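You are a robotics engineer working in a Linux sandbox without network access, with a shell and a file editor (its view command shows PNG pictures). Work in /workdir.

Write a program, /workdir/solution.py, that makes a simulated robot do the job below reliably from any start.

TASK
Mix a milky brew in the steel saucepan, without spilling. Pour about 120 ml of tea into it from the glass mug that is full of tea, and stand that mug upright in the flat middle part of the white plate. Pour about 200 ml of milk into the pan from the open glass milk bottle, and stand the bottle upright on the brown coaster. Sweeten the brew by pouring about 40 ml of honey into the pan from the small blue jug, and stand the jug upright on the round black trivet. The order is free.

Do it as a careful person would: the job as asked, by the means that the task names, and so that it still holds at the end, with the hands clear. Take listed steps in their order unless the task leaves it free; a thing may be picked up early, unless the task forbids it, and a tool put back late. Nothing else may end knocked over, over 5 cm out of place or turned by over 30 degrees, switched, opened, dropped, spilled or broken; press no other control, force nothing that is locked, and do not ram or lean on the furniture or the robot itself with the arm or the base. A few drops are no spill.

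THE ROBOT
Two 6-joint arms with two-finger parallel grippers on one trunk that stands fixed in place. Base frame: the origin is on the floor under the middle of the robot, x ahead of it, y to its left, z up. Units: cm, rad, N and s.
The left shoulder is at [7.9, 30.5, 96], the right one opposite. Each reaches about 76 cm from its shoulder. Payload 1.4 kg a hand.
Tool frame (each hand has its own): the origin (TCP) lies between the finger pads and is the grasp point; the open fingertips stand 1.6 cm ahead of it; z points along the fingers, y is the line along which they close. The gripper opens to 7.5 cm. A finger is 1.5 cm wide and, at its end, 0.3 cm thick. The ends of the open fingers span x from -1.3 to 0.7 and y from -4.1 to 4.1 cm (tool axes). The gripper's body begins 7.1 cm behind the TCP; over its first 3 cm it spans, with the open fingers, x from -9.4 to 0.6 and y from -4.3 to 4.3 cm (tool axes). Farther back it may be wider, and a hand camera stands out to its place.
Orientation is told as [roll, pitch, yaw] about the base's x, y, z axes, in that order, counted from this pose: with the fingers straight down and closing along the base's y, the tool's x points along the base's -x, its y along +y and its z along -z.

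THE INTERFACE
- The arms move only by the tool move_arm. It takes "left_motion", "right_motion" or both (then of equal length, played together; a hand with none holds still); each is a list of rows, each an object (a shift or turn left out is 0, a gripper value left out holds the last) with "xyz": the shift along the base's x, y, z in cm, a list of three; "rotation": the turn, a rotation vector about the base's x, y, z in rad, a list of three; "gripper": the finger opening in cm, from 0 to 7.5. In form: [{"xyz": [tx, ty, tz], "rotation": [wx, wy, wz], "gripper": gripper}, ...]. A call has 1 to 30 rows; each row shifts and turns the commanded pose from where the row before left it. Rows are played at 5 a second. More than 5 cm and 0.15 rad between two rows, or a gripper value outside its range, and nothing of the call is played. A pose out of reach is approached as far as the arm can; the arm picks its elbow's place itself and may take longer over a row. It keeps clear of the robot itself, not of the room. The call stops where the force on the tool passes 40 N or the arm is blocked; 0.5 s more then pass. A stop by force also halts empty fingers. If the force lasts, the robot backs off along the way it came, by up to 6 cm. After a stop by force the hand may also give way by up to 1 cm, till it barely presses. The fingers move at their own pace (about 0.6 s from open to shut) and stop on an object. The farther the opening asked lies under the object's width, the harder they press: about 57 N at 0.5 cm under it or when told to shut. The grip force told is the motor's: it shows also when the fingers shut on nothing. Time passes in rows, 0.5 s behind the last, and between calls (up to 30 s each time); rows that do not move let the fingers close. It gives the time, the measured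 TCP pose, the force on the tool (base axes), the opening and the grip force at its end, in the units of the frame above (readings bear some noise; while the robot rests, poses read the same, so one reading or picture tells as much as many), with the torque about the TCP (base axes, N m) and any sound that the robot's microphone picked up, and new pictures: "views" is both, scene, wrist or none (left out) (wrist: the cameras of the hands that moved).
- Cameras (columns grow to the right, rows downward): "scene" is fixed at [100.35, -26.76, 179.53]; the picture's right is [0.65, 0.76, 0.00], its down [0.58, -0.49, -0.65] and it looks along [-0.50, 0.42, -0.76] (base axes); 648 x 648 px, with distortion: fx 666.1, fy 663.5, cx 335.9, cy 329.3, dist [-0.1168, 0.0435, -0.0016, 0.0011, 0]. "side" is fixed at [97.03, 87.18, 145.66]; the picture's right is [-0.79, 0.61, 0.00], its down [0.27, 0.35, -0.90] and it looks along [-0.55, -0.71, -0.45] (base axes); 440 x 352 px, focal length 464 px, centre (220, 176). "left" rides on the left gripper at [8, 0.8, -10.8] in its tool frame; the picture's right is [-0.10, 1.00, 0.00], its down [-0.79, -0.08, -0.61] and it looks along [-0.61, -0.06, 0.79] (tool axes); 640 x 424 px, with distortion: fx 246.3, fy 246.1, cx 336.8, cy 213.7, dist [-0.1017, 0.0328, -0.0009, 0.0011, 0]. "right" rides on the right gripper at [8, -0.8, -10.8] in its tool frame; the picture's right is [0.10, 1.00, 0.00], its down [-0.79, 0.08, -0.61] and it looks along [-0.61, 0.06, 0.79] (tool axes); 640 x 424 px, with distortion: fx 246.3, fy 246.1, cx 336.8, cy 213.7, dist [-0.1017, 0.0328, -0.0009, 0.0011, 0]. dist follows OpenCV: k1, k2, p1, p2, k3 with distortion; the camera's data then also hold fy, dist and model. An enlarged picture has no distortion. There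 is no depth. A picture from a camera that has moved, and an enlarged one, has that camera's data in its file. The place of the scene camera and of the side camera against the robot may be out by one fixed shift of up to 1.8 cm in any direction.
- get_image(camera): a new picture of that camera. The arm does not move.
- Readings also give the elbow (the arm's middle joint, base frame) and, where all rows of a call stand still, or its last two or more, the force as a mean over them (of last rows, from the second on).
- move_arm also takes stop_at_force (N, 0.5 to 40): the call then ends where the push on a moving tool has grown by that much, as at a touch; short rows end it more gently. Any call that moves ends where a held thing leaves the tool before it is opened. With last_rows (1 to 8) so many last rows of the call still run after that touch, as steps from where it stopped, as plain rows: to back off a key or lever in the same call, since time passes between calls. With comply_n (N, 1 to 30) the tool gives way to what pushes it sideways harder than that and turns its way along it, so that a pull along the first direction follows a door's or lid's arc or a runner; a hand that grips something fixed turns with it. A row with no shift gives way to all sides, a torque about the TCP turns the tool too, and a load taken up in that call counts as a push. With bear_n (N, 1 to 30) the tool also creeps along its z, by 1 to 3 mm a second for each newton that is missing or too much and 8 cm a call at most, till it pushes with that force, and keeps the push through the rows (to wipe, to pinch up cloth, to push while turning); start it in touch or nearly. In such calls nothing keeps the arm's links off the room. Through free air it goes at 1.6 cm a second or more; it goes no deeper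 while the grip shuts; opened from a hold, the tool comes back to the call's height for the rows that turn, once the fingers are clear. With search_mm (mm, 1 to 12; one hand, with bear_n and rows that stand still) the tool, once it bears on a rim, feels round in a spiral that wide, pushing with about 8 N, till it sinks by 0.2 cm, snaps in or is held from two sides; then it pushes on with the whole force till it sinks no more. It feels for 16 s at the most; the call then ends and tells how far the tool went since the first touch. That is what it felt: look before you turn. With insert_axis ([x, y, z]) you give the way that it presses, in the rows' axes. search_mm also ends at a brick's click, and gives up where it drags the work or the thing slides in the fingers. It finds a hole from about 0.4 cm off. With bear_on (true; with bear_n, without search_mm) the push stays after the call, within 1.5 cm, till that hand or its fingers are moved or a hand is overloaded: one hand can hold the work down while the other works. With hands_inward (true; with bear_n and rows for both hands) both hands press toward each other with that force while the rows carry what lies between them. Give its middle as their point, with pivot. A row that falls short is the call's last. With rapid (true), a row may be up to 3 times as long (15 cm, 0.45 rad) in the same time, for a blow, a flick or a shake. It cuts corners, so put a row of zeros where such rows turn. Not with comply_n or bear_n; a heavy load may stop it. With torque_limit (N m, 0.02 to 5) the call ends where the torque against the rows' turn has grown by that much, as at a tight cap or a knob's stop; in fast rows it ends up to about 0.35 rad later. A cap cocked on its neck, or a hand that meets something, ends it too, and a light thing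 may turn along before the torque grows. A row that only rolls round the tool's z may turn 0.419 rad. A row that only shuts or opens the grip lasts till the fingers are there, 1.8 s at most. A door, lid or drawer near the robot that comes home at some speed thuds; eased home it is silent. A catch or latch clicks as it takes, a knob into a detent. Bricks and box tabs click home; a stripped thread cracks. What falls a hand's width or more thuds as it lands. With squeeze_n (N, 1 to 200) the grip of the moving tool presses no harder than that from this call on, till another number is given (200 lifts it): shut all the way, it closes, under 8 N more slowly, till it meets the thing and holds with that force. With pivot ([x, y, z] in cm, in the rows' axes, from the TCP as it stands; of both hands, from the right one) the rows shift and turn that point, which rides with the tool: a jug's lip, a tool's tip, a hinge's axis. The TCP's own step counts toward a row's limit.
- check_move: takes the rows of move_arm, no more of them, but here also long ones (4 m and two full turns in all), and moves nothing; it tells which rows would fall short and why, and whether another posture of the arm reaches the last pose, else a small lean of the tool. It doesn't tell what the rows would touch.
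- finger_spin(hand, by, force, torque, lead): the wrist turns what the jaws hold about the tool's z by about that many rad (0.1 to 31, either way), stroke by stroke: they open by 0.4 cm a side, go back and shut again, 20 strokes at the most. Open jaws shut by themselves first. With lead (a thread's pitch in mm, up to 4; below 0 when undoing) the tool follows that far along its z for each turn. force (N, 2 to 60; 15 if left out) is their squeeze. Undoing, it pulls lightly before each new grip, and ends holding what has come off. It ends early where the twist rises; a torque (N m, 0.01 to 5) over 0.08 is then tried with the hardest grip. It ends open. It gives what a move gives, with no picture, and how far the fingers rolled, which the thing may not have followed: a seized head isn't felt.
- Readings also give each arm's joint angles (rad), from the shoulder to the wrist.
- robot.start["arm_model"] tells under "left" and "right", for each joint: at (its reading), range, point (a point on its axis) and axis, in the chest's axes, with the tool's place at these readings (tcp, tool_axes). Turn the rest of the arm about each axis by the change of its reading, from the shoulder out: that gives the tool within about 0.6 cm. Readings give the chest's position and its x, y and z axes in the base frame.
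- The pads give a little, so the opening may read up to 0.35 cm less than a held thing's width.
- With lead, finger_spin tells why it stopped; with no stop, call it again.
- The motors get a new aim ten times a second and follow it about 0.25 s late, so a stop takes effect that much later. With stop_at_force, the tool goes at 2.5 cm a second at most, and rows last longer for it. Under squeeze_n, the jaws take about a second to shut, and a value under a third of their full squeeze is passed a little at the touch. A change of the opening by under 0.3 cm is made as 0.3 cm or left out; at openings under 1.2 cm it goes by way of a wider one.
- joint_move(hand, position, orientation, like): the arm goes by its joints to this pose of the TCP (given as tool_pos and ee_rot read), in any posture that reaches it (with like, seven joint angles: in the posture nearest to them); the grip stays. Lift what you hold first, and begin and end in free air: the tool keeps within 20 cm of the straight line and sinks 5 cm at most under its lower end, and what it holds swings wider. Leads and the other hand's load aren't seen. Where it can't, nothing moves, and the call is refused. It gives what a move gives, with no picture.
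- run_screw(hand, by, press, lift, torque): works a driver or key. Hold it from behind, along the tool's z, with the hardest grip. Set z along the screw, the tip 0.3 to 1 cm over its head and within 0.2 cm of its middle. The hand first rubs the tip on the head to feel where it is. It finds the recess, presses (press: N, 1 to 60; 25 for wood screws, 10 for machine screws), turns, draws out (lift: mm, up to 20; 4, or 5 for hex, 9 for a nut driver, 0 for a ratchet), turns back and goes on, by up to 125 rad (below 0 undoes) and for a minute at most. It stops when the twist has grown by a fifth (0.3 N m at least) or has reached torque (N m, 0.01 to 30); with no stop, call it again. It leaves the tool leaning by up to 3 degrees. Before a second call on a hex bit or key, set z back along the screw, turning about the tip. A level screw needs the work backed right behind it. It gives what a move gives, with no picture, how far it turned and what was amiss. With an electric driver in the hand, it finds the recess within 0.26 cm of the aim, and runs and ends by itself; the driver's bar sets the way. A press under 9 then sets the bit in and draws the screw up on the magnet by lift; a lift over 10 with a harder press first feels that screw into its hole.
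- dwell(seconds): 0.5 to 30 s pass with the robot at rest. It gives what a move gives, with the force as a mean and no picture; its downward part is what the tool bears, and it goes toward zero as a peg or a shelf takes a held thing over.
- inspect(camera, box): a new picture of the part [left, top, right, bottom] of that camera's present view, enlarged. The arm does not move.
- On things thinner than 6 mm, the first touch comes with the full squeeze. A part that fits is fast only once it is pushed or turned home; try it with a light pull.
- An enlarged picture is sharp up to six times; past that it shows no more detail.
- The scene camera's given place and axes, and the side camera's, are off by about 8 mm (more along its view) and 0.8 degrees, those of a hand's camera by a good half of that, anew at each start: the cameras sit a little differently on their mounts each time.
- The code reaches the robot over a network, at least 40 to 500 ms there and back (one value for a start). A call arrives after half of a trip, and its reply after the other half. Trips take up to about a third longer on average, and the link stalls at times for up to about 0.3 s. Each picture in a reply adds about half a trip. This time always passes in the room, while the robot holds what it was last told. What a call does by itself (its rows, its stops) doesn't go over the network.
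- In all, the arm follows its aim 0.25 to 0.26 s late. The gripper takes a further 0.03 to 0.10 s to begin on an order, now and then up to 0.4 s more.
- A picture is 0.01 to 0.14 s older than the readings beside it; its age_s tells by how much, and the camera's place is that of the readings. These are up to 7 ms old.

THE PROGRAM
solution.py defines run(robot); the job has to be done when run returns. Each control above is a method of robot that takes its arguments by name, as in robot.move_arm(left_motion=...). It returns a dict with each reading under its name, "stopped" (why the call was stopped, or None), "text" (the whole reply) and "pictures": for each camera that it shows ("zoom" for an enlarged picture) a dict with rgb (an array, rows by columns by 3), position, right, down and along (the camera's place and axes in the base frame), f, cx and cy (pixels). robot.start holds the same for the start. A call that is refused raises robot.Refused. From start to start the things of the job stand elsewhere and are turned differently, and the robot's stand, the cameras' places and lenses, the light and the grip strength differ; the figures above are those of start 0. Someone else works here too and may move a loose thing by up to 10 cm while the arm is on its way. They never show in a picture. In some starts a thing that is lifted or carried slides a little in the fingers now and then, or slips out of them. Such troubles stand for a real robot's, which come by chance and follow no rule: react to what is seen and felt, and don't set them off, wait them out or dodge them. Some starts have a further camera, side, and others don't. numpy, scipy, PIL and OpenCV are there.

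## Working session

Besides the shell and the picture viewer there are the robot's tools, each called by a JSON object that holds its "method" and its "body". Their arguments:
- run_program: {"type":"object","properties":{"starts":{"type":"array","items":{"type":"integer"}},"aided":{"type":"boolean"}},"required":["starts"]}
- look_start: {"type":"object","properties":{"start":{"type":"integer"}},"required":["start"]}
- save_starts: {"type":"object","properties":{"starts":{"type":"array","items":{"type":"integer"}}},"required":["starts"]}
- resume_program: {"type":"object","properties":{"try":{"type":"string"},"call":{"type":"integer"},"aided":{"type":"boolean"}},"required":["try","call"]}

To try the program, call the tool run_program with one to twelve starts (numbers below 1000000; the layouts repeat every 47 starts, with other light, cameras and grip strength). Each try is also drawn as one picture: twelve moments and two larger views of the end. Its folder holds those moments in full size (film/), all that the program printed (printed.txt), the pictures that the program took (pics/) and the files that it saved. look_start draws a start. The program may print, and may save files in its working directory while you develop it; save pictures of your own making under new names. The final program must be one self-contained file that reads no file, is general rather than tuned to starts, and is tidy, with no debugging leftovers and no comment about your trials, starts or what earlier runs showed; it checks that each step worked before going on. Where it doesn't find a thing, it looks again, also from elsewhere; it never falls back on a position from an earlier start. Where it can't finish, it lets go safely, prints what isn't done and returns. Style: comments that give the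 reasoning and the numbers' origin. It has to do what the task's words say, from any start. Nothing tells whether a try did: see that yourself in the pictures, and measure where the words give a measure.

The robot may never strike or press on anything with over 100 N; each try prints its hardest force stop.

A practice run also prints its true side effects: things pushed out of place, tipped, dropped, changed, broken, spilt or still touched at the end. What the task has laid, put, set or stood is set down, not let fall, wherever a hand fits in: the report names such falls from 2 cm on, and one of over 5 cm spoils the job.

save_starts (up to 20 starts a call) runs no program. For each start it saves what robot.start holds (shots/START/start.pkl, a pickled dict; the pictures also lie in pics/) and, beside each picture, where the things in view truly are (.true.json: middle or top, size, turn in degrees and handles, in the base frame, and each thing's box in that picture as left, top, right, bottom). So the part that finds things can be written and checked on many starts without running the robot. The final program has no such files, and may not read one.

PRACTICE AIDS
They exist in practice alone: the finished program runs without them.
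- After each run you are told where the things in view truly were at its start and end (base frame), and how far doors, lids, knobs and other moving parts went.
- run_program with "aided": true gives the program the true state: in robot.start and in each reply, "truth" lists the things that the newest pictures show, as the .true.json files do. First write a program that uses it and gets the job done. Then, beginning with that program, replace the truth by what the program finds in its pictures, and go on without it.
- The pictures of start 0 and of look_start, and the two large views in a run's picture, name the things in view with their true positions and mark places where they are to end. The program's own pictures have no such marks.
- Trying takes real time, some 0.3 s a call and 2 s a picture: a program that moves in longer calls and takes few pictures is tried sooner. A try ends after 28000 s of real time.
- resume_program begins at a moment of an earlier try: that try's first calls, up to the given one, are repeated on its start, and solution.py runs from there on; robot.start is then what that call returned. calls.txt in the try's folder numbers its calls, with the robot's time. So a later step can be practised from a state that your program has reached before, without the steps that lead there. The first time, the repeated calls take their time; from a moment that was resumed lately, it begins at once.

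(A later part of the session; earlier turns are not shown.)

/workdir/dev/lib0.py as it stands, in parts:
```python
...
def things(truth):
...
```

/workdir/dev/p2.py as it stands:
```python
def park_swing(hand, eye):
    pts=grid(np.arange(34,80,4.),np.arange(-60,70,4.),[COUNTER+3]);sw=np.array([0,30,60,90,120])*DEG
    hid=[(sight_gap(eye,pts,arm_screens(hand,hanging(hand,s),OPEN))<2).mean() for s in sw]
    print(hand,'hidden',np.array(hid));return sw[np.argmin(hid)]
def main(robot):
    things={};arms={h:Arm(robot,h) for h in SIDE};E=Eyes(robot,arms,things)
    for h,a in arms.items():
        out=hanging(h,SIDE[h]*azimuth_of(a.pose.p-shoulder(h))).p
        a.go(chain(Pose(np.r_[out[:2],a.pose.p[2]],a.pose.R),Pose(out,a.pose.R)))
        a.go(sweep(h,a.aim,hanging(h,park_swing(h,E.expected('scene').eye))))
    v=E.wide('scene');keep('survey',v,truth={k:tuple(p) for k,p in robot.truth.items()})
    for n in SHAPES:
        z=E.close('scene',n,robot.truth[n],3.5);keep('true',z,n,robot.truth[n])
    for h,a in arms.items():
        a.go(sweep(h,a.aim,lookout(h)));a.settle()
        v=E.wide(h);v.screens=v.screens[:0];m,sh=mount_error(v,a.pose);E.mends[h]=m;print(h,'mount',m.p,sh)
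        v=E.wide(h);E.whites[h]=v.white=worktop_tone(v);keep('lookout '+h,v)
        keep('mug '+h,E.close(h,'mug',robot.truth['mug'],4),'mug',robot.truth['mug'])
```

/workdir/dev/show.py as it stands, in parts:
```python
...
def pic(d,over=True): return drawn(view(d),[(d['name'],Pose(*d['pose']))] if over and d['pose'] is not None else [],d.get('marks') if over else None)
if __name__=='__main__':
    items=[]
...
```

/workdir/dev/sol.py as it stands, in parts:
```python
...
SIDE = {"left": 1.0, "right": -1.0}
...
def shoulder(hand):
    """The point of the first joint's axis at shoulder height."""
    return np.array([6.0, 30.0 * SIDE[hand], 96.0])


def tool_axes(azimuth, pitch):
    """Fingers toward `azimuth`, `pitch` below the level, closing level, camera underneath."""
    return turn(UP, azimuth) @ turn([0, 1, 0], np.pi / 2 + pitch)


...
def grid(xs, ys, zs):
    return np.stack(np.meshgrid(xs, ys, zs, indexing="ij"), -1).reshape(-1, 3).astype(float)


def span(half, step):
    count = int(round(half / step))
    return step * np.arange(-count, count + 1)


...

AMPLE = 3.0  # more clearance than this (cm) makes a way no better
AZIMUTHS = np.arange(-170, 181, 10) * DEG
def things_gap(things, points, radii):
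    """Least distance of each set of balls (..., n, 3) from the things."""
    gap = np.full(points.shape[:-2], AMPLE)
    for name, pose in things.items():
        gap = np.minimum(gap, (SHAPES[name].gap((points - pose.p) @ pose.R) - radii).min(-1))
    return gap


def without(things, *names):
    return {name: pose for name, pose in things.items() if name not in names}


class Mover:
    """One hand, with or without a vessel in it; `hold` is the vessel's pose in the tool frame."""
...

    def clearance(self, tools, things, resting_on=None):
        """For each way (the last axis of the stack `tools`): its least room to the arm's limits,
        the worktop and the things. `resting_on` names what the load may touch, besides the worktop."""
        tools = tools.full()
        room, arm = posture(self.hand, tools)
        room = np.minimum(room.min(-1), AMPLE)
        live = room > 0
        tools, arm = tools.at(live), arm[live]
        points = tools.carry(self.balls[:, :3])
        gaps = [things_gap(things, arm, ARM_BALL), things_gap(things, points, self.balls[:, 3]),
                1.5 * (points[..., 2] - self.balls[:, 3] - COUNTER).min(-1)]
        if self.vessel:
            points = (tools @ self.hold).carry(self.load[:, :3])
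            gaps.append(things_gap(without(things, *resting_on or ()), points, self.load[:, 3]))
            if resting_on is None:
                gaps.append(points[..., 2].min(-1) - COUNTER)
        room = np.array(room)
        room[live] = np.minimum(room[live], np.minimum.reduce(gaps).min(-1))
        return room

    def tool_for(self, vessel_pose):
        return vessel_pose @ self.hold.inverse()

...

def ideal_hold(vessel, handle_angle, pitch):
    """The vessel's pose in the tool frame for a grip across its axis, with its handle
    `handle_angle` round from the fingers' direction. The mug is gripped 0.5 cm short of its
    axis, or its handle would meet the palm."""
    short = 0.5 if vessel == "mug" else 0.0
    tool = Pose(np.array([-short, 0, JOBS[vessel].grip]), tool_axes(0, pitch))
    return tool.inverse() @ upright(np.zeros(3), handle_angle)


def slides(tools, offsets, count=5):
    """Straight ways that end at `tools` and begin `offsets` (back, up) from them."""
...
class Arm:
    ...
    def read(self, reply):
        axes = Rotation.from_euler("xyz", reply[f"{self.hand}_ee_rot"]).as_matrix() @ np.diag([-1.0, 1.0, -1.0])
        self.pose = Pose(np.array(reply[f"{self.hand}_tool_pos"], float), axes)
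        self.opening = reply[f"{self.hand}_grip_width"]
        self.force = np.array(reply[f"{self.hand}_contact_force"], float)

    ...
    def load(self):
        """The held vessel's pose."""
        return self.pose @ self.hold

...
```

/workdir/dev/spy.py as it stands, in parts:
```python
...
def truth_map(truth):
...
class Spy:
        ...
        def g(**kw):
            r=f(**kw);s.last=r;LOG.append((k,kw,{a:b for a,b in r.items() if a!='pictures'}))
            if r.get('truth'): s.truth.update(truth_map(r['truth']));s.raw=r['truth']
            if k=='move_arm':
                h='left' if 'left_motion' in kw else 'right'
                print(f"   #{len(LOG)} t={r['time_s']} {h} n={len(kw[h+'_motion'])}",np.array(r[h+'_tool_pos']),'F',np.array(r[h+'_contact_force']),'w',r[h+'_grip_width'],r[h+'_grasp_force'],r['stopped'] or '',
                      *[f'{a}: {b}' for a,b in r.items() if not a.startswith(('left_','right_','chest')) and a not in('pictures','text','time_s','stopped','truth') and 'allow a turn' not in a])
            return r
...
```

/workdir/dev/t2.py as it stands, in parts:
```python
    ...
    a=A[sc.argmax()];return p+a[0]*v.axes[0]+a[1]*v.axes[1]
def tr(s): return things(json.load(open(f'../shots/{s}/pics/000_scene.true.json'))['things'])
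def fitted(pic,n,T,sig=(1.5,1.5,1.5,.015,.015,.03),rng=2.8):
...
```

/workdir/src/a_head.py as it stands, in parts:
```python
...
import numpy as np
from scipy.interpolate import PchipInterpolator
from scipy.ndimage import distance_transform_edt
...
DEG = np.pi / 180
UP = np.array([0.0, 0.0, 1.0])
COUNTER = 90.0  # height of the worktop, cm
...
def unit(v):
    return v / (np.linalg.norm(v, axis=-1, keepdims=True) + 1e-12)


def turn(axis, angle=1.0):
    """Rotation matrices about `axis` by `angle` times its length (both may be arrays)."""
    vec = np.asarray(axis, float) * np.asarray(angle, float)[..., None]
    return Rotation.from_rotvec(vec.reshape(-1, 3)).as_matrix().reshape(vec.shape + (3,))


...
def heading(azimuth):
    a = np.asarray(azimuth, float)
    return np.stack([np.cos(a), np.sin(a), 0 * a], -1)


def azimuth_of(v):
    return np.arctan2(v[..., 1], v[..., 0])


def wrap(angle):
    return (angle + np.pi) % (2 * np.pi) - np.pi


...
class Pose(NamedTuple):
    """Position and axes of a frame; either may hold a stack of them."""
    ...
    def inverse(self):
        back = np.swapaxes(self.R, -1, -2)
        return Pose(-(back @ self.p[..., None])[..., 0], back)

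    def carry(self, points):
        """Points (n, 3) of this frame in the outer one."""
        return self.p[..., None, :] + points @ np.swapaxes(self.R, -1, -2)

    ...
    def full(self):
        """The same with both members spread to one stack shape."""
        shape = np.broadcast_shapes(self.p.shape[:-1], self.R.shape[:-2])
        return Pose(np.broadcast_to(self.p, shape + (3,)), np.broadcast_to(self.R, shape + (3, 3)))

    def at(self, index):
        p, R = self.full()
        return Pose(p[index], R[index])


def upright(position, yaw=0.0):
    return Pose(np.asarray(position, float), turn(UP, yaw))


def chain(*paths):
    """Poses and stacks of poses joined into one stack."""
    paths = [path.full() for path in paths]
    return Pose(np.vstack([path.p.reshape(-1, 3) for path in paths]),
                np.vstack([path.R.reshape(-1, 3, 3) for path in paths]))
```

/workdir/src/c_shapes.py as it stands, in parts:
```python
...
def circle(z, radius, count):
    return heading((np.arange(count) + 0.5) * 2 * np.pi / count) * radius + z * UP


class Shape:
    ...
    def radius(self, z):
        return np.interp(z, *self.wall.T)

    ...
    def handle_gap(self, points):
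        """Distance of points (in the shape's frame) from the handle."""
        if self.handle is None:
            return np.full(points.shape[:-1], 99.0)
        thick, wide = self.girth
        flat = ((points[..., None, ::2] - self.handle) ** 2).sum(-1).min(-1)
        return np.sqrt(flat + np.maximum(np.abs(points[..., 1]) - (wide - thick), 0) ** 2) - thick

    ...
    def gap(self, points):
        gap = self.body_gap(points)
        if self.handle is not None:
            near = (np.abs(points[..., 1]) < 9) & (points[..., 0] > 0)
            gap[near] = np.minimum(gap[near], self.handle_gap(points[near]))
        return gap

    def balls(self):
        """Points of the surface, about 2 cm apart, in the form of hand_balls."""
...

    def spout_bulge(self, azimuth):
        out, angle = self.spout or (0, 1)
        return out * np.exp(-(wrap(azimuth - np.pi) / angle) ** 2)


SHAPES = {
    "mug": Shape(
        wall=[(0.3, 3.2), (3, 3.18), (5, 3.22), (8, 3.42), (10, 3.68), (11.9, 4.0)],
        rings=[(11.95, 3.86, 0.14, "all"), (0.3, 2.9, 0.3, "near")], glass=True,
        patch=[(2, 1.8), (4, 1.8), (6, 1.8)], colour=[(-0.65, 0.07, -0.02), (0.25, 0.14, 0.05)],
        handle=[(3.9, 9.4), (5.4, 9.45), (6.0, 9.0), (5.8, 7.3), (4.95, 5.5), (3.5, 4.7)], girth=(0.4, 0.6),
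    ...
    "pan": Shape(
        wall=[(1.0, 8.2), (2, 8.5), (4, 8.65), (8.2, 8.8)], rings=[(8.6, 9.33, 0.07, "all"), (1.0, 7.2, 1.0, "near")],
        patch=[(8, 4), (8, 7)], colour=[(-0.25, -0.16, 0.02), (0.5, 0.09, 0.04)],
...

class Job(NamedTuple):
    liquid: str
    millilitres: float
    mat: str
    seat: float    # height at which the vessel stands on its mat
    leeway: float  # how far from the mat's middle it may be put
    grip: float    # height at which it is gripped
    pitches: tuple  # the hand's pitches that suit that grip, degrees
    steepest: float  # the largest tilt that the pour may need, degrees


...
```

View /workdir/viz/m.png

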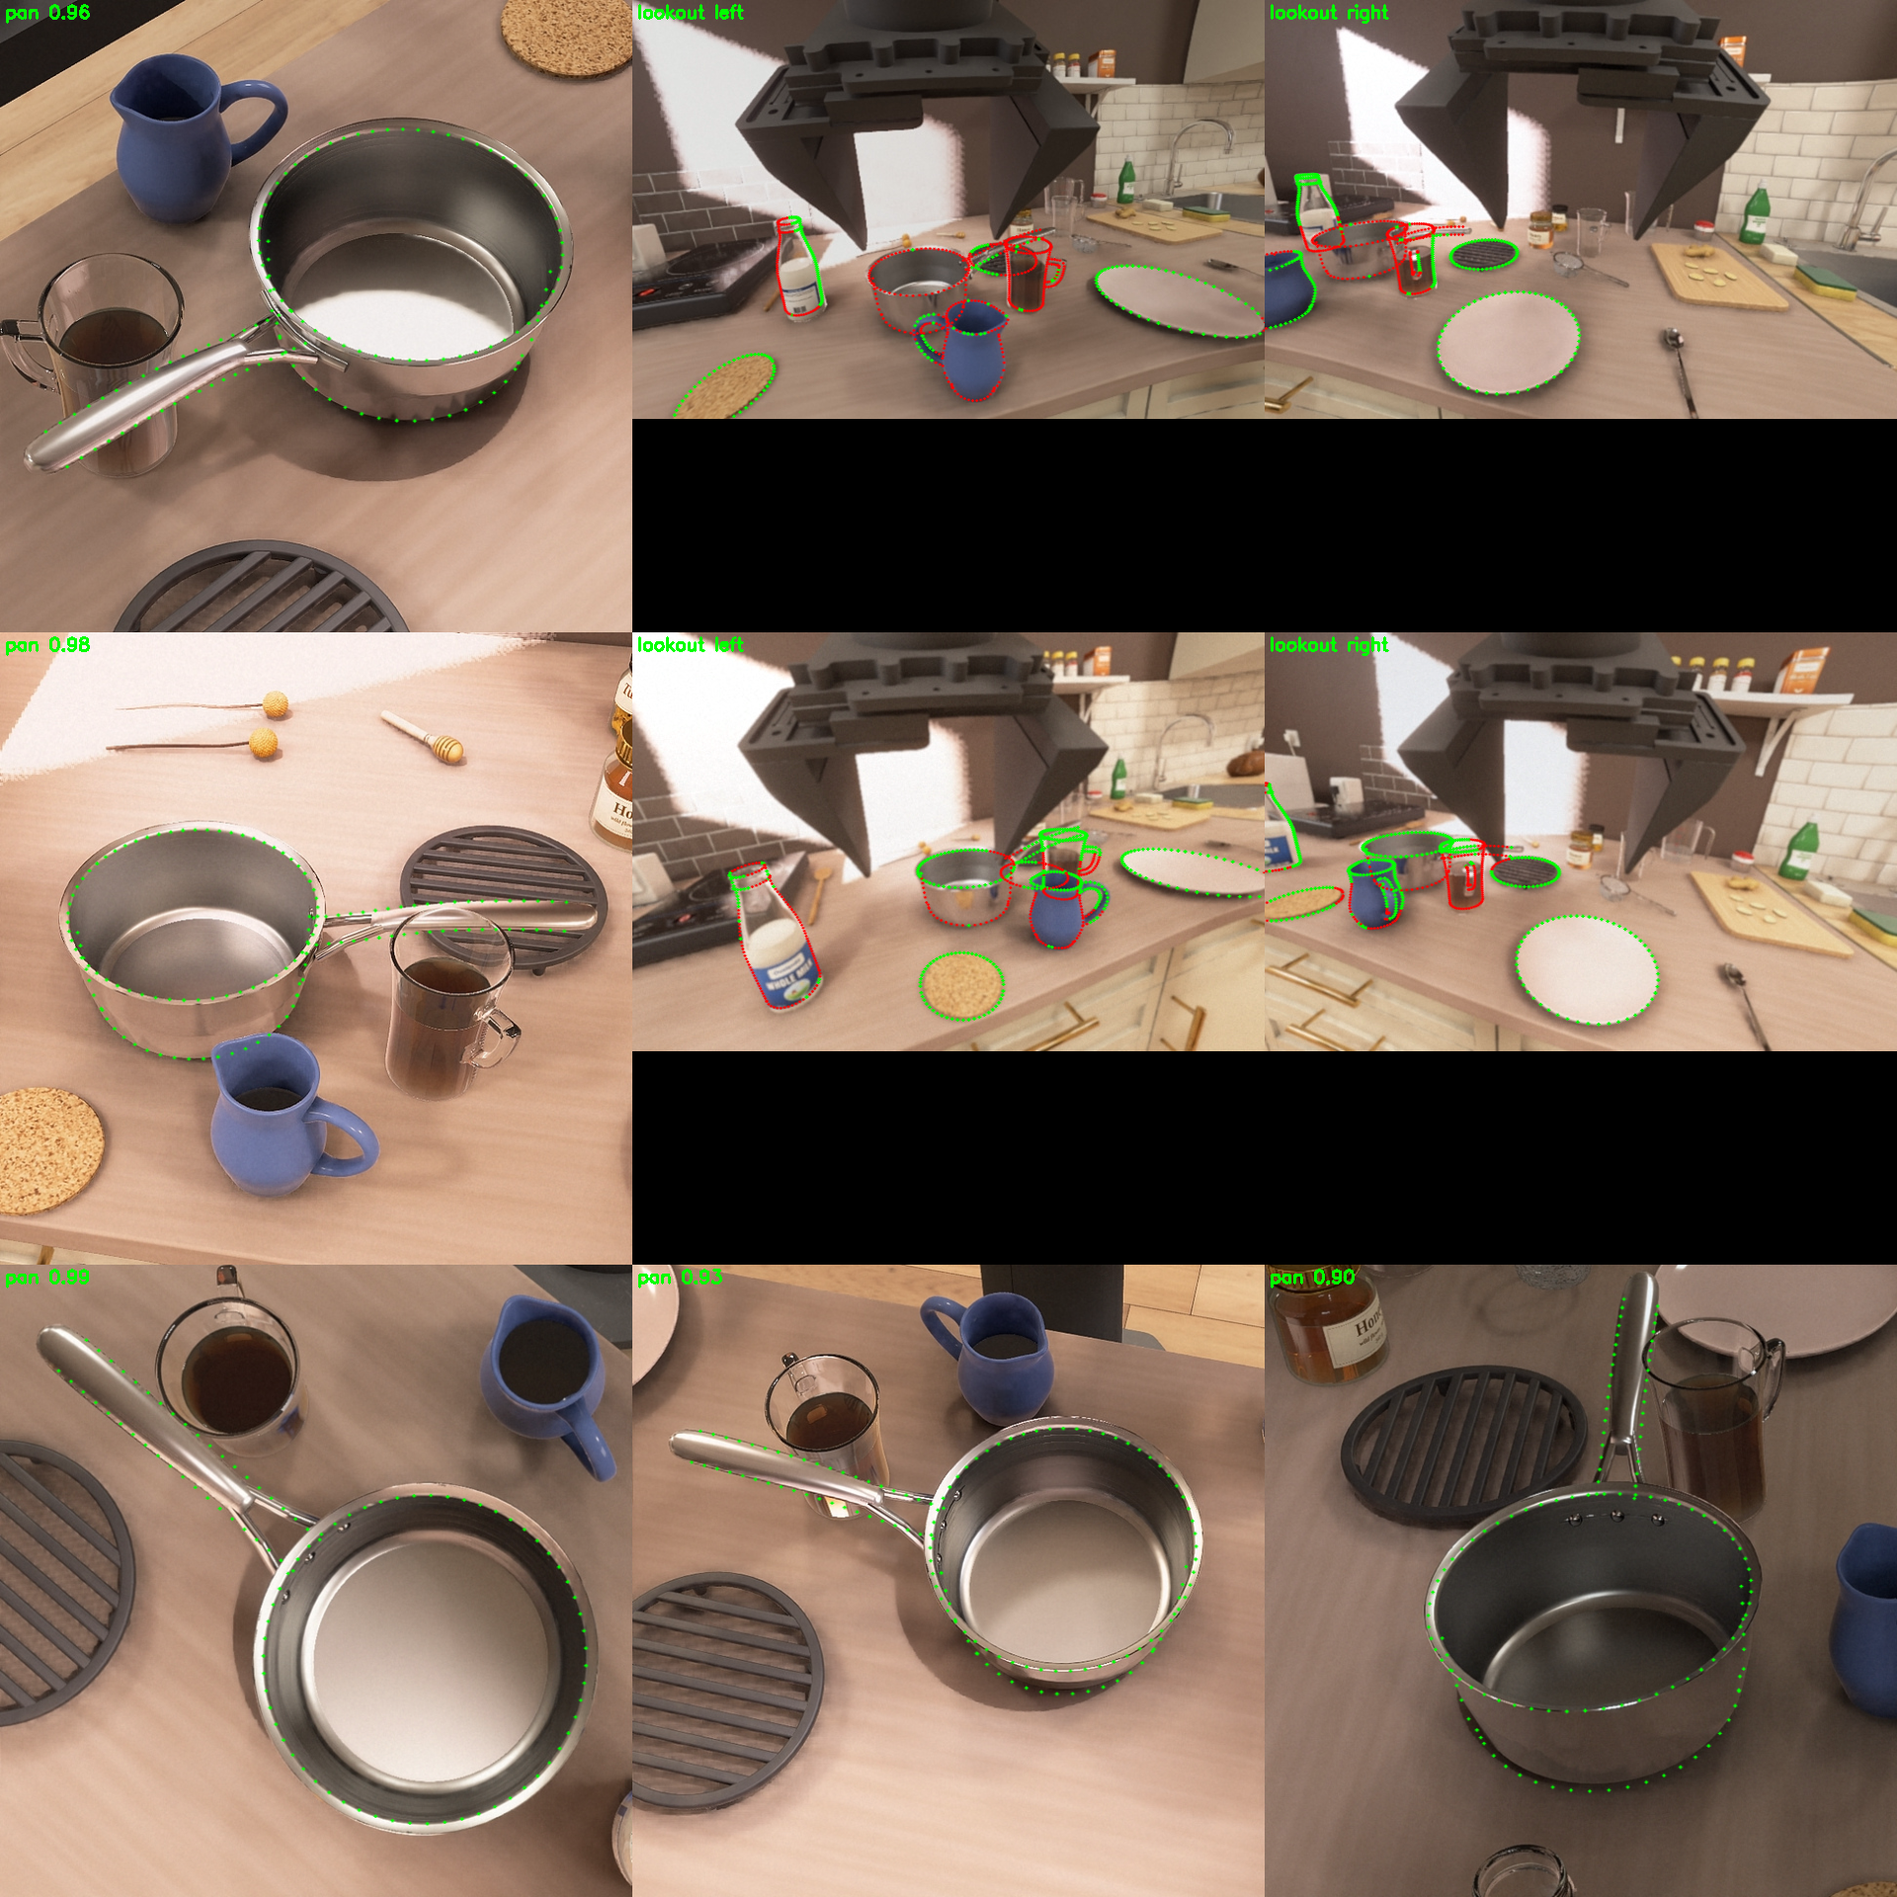

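```bash
cd /workdir; python3 - <<'E'
s=open('src/c_shapes.py').read()
s=s.replace('''wall=[(1.0, 8.2), (2, 8.5), (4, 8.65), (8.2, 8.8)], rings=[(8.6, 9.33, 0.07, "all"), (1.0, 7.2, 1.0, "near")],''',
'''wall=[(1.0, 8.2), (2, 8.5), (4, 8.65), (8.2, 8.8)], rings=[(8.6, 9.33, 0.07, "all"), (8.3, 9.0, -0.3, "all")],''')
s=s.replace('''    def spout_bulge(self''','''    def volume(self, level):
        """What the cavity holds up to that level, ml."""
        z, r = self.inside.T
        return np.interp(level, z, cumulative_trapezoid(np.pi * r ** 2, z, initial=0))

    def retained(self, tilts, lip):
        """What stays in it at those tilts toward the lip: in each slice, the part of the circle
        that lies below the level plane through the lip."""
        z, r = self.inside.T
        edge = np.clip((np.hypot(*lip[:2]) - (lip[2] - z) / np.tan(np.asarray(tilts))[..., None]) / r, -1, 1)
        return np.trapezoid(r ** 2 * (np.arccos(edge) - edge * np.sqrt(1 - edge ** 2)), z)

    def lip(self, azimuth):
        """The point of the rim that way."""
        z, r = self.inside[-1]
        return heading(azimuth) * (r + self.spout_bulge(azimuth)) + z * UP

    def spout_bulge(self''')
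a=s.index('class Job')
s=s[:a]+'''class Grip(NamedTuple):
    """A way to grip a vessel across its axis."""
    height: float
    short: float    # how far the grasp point stays short of the axis
    pitches: tuple  # of the fingers below the level, degrees
    handles: tuple  # angles from the fingers' direction round to the vessel's handle, degrees
    ways: tuple     # (back, up) from where the open hand may come, and to where it may leave
    pours: tuple    # angles from the fingers' direction round to the lip; empty if it can't pour


class Job(NamedTuple):
    liquid: str
    millilitres: float
    mat: str
    seat: float      # height at which the vessel stands on its mat
    leeway: float    # how far from the mat's middle it may be put
    steepest: float  # the largest tilt that the pour may need, degrees
    throw: float     # how far the stream arcs beyond the lip
    grips: tuple


# Mug and bottle pour to the side of the fingers: the wrist rolls, which costs no reach, and the
# weight bears on the pads instead of twisting between them.
SIDEWAYS = (90, -90, 70, -70)
JOBS = {
    # The jug's handle is in the way of such a grip. It is taken from above with its spout toward the
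    # hand's camera, which then looks into it, and pours by raising the fingers. So steep a hand
    # doesn't reach far, so the jug is taken anew by a flat grip on its neck for the trivet.
    "jug": Job("honey", 40, "trivet", 1.8, 3.0, 75, 0.0, (
        Grip(8.5, 0.0, (80, 74), (0, 12, -12), ((1.0, 5.5),), (180,)),
        Grip(8.5, 0.0, (70, 55), (0, 30, -30, 180, 150, -150), ((2.5, 6.0),), ()),
        Grip(8.4, 0.0, (12, 18, 26), (0, 25, -25, 180, 160, -160), ((9.0, 3.0), (7.0, 6.0), (3.0, 7.0)), ()))),
    # The mug's rim is wider than the hand opens, so the hand passes under it, with the handle between
    # the fingers or away from them. It stops short of the axis, or the handle would meet the palm.
    "mug": Job("tea", 120, "plate", 0.8, 0.0, 82, 1.5, (
        Grip(6.0, 0.5, (26, 30), (180, 170, -170, 160, -160, 0, 20, -20, 40, -40), ((8.5, 2.0), (7.5, 0.5)), SIDEWAYS),)),
    # The bottle is gripped on its shoulder, as its body is within 0.3 cm of the hand's opening.
    "bottle": Job("milk", 200, "coaster", 0.6, 0.0, 92, 1.5, (
        Grip(10.8, 0.0, (12, 22), tuple(range(-170, 181, 10)), ((9.0, 3.0), (7.5, 1.0)), SIDEWAYS),)),
}


'''
open('src/c_shapes.py','w').write(s)

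s=open('src/e_plan.py').read()
a=s.index('def ideal_hold')
s=s[:a]
s=s.replace('''    def clearance(self, tools, things, resting_on=None):
        """For each way (the last axis of the stack `tools`): its least room to the arm's limits,
        the worktop and the things. `resting_on` names what the load may touch, besides the worktop."""
''','''    def clearance(self, tools, things, resting_on=None):
        """For each way (the last axis of the stack `tools`): its least room to the arm's limits,
        the worktop and the things. If the way ends with the load standing, `resting_on` lists what
        it may touch besides the worktop, and it may come ever nearer to its neighbours."""
''').replace('''            gaps.append(things_gap(without(things, *resting_on or ()), points, self.load[:, 3]))
            if resting_on is None:
                gaps.append(points[..., 2].min(-1) - COUNTER)
''','''            gap = things_gap(without(things, *resting_on or ()), points, self.load[:, 3])
            if resting_on is None:
                gaps += [gap, points[..., 2].min(-1) - COUNTER]
            else:
                gaps.append(gap + np.linspace(0, 1.5, gap.shape[-1]))
''')
s+='''def slides(tools, offsets, count=4):
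    """Straight ways that end at `tools` and begin `offsets` (back, up) from them."""
    tools = tools.full()
    shift = -heading(azimuth_of(tools.R[..., 2])) * offsets[0] + UP * offsets[1]
    return Pose(tools.p[..., None, :] + shift[..., None, :] * np.linspace(1, 0, count)[:, None],
                tools.R[..., None, :, :])


def strain(hand, tools):
    """How far the fingers point away from the arm's own direction (rad); ties go to the least."""
    return np.abs(wrap(azimuth_of(tools.R[..., 2]) - azimuth_of(tools.p - shoulder(hand))))


class Grasp(NamedTuple):
    hand: str
    vessel: str
    grip: Grip
    hold: Pose  # the vessel's pose in the tool frame

    def mover(self):
        return Mover(self.hand, self.vessel, self.hold, 2 * SHAPES[self.vessel].radius(self.grip.height))

    def snugness(self):
        """Clearance between the vessel's handle and the hand, on the way in and when shut."""
        tool, gaps = self.hold.inverse(), []
        for mover, way in [(Mover(self.hand), slides(tool, self.grip.ways[0], 8)), (self.mover(), tool)]:
            gaps.append((SHAPES[self.vessel].handle_gap(way.carry(mover.balls[:, :3])) - mover.balls[:, 3]).min())
        return min(gaps)


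def all_grasps(vessel):
    grasps = []
    for hand, grip in itertools.product(SIDE, JOBS[vessel].grips):
        for pitch, handle in itertools.product(grip.pitches, grip.handles):
            tool = Pose(np.array([-grip.short, 0, grip.height]), tool_axes(0, pitch * DEG))
            grasps.append(Grasp(hand, vessel, grip, tool.inverse() @ upright(np.zeros(3), handle * DEG)))
    return [grasp for grasp in grasps if grasp.snugness() > 0.3]


LIFTS = ((0.0, 4.0), (4.0, 3.5))  # (back, up) to where a vessel is lifted, and from where it is set down


class Stand(NamedTuple):
    """Taking a vessel from a place, or putting it there."""
    worth: float  # mainly the least clearance, cm
    pose: Pose
    lift: tuple
    way: tuple


def rate_stands(grasp, poses, things, resting_on=()):
    """The worth of the grasp at each of the vessel's poses, with the best lift and way there."""
    mover, rest = grasp.mover(), without(things, grasp.vessel)
    tools = mover.tool_for(poses)
    lifts = np.minimum([mover.clearance(slides(tools, lift), rest, resting_on) for lift in LIFTS], ENOUGH)
    ways = np.minimum([Mover(grasp.hand).clearance(slides(tools, way), rest) for way in grasp.grip.ways], ENOUGH)
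    return np.minimum(lifts.max(0), ways.max(0)) - 0.2 * strain(grasp.hand, tools), lifts.argmax(0), ways.argmax(0)


def best_stand(grasp, poses, things, resting_on=(), cost=0.0):
    poses = chain(poses)
    worth, lift, way = rate_stands(grasp, poses, things, resting_on)
    i = (worth - cost).argmax()
    return Stand(float((worth - cost)[i]), poses.at(i), LIFTS[lift[i]], grasp.grip.ways[way[i]])


def all_ways_round(places):
    """A vessel at each of the places, turned every way."""
    return chain(upright(places[:, None], AZIMUTHS))


def plan_on_mat(grasp, things):
    """The best way to stand the vessel on its mat."""
    job = JOBS[grasp.vessel]
    middle = things[job.mat].p + job.seat * UP
    offsets = np.vstack([np.zeros((1, 3))] + [circle(0, job.leeway * k, 8) for k in (0.5, 1) if job.leeway])
    poses = all_ways_round(middle + offsets)
    return best_stand(grasp, poses, things, [job.mat], 0.15 * np.linalg.norm(poses.p - middle, axis=1))


class Pour(NamedTuple):
    """Tilting a vessel over the pan."""
    worth: float
    lip: np.ndarray    # the point of its rim that the liquid leaves by, in its own frame
    toward: float      # azimuth of the stream
    tilts: np.ndarray
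    places: np.ndarray  # of the lip at those tilts

    def vessel_at(self, tilt):
        toward, index = np.asarray(self.toward), np.interp(tilt, self.tilts, np.arange(len(self.tilts)))
        R = turn(np.cross(UP, heading(toward)), tilt) @ turn(UP, toward - azimuth_of(self.lip))
        shares = np.maximum(1 - np.abs(np.asarray(index)[..., None] - np.arange(len(self.tilts))), 0)
        return Pose(shares @ self.places - R @ self.lip, R)


def lip_heights(shape, lip, tilts):
    """The lowest heights of the lip at which the vessel stays 2.2 cm above the pan's rim."""
    pan, toward = SHAPES["pan"], unit(lip * [1, 1, 0])
    points = (shape.balls()[:, :3] - lip) @ np.swapaxes(turn(np.cross(UP, toward), tilts), -1, -2)
    over_pan = np.hypot(points[..., 0], points[..., 1]) < pan.width + 5
    return pan.height + 2.2 + np.where(over_pan, -points[..., 2], 0.5).max(-1).clip(0.5)


def plan_pour(grasp, things, dry=35 * DEG):
    """The best way to tilt the vessel over the pan. Up to the tilt `dry` nothing runs out, so
    till then the lip may still be on its way there."""
    shape, job, mover = SHAPES[grasp.vessel], JOBS[grasp.vessel], grasp.mover()
    pan, rest, toward = things["pan"].p, without(things, grasp.vessel), AZIMUTHS[:, None]
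    inward = unit((shoulder(grasp.hand) - pan) * [1, 1, 0])
    starts = [(0, 0)] + ([(15, 0), (15, 8), (15, 16)] if shape.spout else [])  # first tilt, and how far drawn in
    best = Pour(-np.inf, *[None] * 4)
    for side, (first, drawn), nearer, higher in itertools.product(grasp.grip.pours, starts, (0, 2, 3.5), (0, 2.5)):
        lip = shape.lip(np.pi if shape.spout else azimuth_of(grasp.hold.R[2]) + side * DEG)
        tilts = np.r_[np.linspace(first * DEG, dry, 4)[:-1], np.linspace(dry, job.steepest * DEG, 6)]
        places = pan + (lip_heights(shape, lip, tilts) + higher)[:, None] * UP - job.throw * heading(toward)
        places = places + (nearer + drawn * np.interp(tilts, tilts[[0, 3]], [1, 0]))[:, None] * inward
        tools = mover.tool_for(Pour(0, lip, toward, tilts, places).vessel_at(tilts))
        worth = np.minimum(mover.clearance(tools, rest), ENOUGH) - 0.2 * strain(grasp.hand, tools.at((slice(None), 0)))
        worth -= 0.008 * abs(abs(side) % 180 - abs(grasp.grip.pours[0]) % 180) + 0.12 * nearer + 0.1 * higher + 0.01 * (first + drawn)
        i = worth.argmax()
        if worth[i] > best.worth:
            best = Pour(float(worth[i]), lip, AZIMUTHS[i], tilts, places[i])
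    return best


class Errand(NamedTuple):
    """What to do with one grasp: pour or not, and where to put the vessel (None: on its mat)."""
    worth: float
    grasp: Grasp
    pours: bool
    rest_at: Pose = None


REGRASP = 0.5  # what another grasp costs, in cm of clearance


def plan_errand(vessel, things, to_pour, spots, bonus=lambda grasp: 0.0):
    """The first errand of the best chain of up to three that gets the vessel poured and on its mat.
    Between them it may rest at `spots`. A chain is worth as much as its tightest step."""
    grasps, mat = all_grasps(vessel), [JOBS[vessel].mat]
    takes = np.array([best_stand(grasp, things[vessel], things, mat).worth + bonus(grasp) for grasp in grasps])
    if SHAPES[vessel].handle is None:  # then all grasps of one hand and pitch are alike once it is lifted
        count = len(JOBS[vessel].grips[0].handles)
        keep = takes.reshape(-1, count).argmax(1) + np.arange(0, len(takes), count)
        grasps, takes = [grasps[i] for i in keep], takes[keep]
    ends = np.array([plan_on_mat(grasp, things).worth for grasp in grasps])
    pours = np.array([plan_pour(grasp, things).worth if to_pour else np.inf for grasp in grasps])
    direct = np.minimum.reduce([takes, pours, ends]) + 0.02 * takes
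    best = Errand(direct.max(), grasps[direct.argmax()], to_pour)
    if best.worth > ENOUGH - 2 * REGRASP:
        return best

    rests = all_ways_round(spots)
    stands = np.array([rate_stands(grasp, rests, things)[0] for grasp in grasps])
    stands -= 0.005 * np.linalg.norm(rests.p - things[vessel].p, axis=1)

    def onward(limits):
        """For each rest, the worth of going on from there by a grasp that is worth `limits` after."""
        return np.minimum(stands, limits[:, None]).max(0) - REGRASP

    poured = onward(ends)
    poured = np.maximum(poured, onward(np.minimum(stands, poured).max(1)))
    unpoured = onward(np.minimum(pours, np.maximum(ends, np.minimum(stands, poured).max(1))))
    for pouring, firsts, later in [(to_pour, np.minimum(takes, pours), poured), (False, takes, unpoured)]:
        worth = np.minimum(np.minimum(firsts[:, None], stands) - REGRASP, later) + 0.02 * (firsts[:, None] + stands + later)
        i, j = np.unravel_index(worth.argmax(), worth.shape)
        if worth[i, j] > best.worth:
            best = Errand(worth[i, j], grasps[i], pouring, rests.at(j))
    return best


'''
s=s.replace("AMPLE = 3.0  # more clearance than this (cm) makes a way no better","AMPLE = 3.0   # clearances are followed up to this, cm\nENOUGH = 2.2  # more than this makes a plan no better: the map is good to 0.7 cm, the hand to 0.5")
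open('src/e_plan.py','w').write(s)
E
sed -i 's/^from scipy.interpolate/from scipy.integrate import cumulative_trapezoid\nfrom scipy.interpolate/' src/a_head.py
cat > dev/t4.py <<'E'
from sol import *
import json,sys,time
exec(open('truthmap.py').read())
np.set_printoptions(precision=1,suppress=True,linewidth=200)
def tm(s): return truth_map(json.load(open(f'../shots/{s}/pics/000_scene.true.json'))['things'])
def gs(g):
    t=g.hold.inverse();return f"{g.hand[0]} p{-np.degrees(np.arcsin(t.R[2,2])):.0f} h{-np.degrees(azimuth_of(t.R[:,2])):.0f}"
if __name__=='__main__':
  for s in eval(sys.argv[1]):
    T=tm(s);out=f'{s:2d}';t0=time.time()
    for v in sys.argv[2].split(','):
        todo=True;spots=T[v].p+grid([0],span(24,8),[0])
        for k in range(4):
            e=plan_errand(v,T,todo,spots);st=best_stand(e.grasp,T[v],T)
            out+=f' | {v[0]} {e.worth:.1f} {gs(e.grasp)} t{st.worth:.1f}'
            if e.pours: P=plan_pour(e.grasp,T);out+=f' P{P.worth:.1f}';todo=False
            if e.rest_at is None: m=plan_on_mat(e.grasp,T);T[v]=m.pose;out+=f' M{m.worth:.1f}';break
            T[v]=e.rest_at
    print(out,f'{time.time()-t0:.0f}s',flush=True)
E
dev/build.sh spy.py p2.py; cd dev; export OMP_NUM_THREADS=1 OPENBLAS_NUM_THREADS=1; python3 -c "
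from sol import *
np.set_printoptions(precision=0,suppress=True,linewidth=200)
for v,ls in [('jug',[4,5,6,7]),('mug',[4,7,8,9]),('bottle',[5,10,11,13])]:
    S=SHAPES[v];print(v,S.volume(np.array(ls)),S.retained(np.arange(30,100,5)*DEG,S.lip(np.pi)),len(all_grasps(v)))"; timeout 500 python3 t4.py "[0,5]" jug,mug,bottle
```

```text
jug [109. 143. 173. 199.] [219. 208. 193. 175. 153. 128.  99.  72.  48.  27.  11.   2.   0.   0.] 72
mug [ 91. 175. 205. 238.] [274. 258. 241. 223. 201. 175. 143. 105.  68.  36.  12.   0.   0.   0.] 40
bottle [153. 326. 356. 401.] [455. 453. 452. 450. 447. 443. 437. 422. 395. 344. 263. 174.  89.  23.] 144
 0 | j 1.0 r p18 h-0 t2.2 | j 1.1 l p74 h12 t1.6 P1.5 | j 1.9 r p18 h-25 t2.1 M1.9 | m 1.6 l p26 h-160 t1.6 P2.0 M2.2 | b 2.0 l p22 h70 t2.2 P1.9 M2.2 21s
 5 | j 0.7 l p55 h-30 t2.0 | j 1.0 l p74 h-12 t1.4 P1.5 | j 1.6 l p18 h25 t2.0 | j 2.2 r p18 h-25 t2.1 M2.1 | m 1.3 l p26 h-160 t1.3 P2.0 M1.6 | b 2.0 l p12 h-80 t2.2 P1.9 M2.2 30s
```

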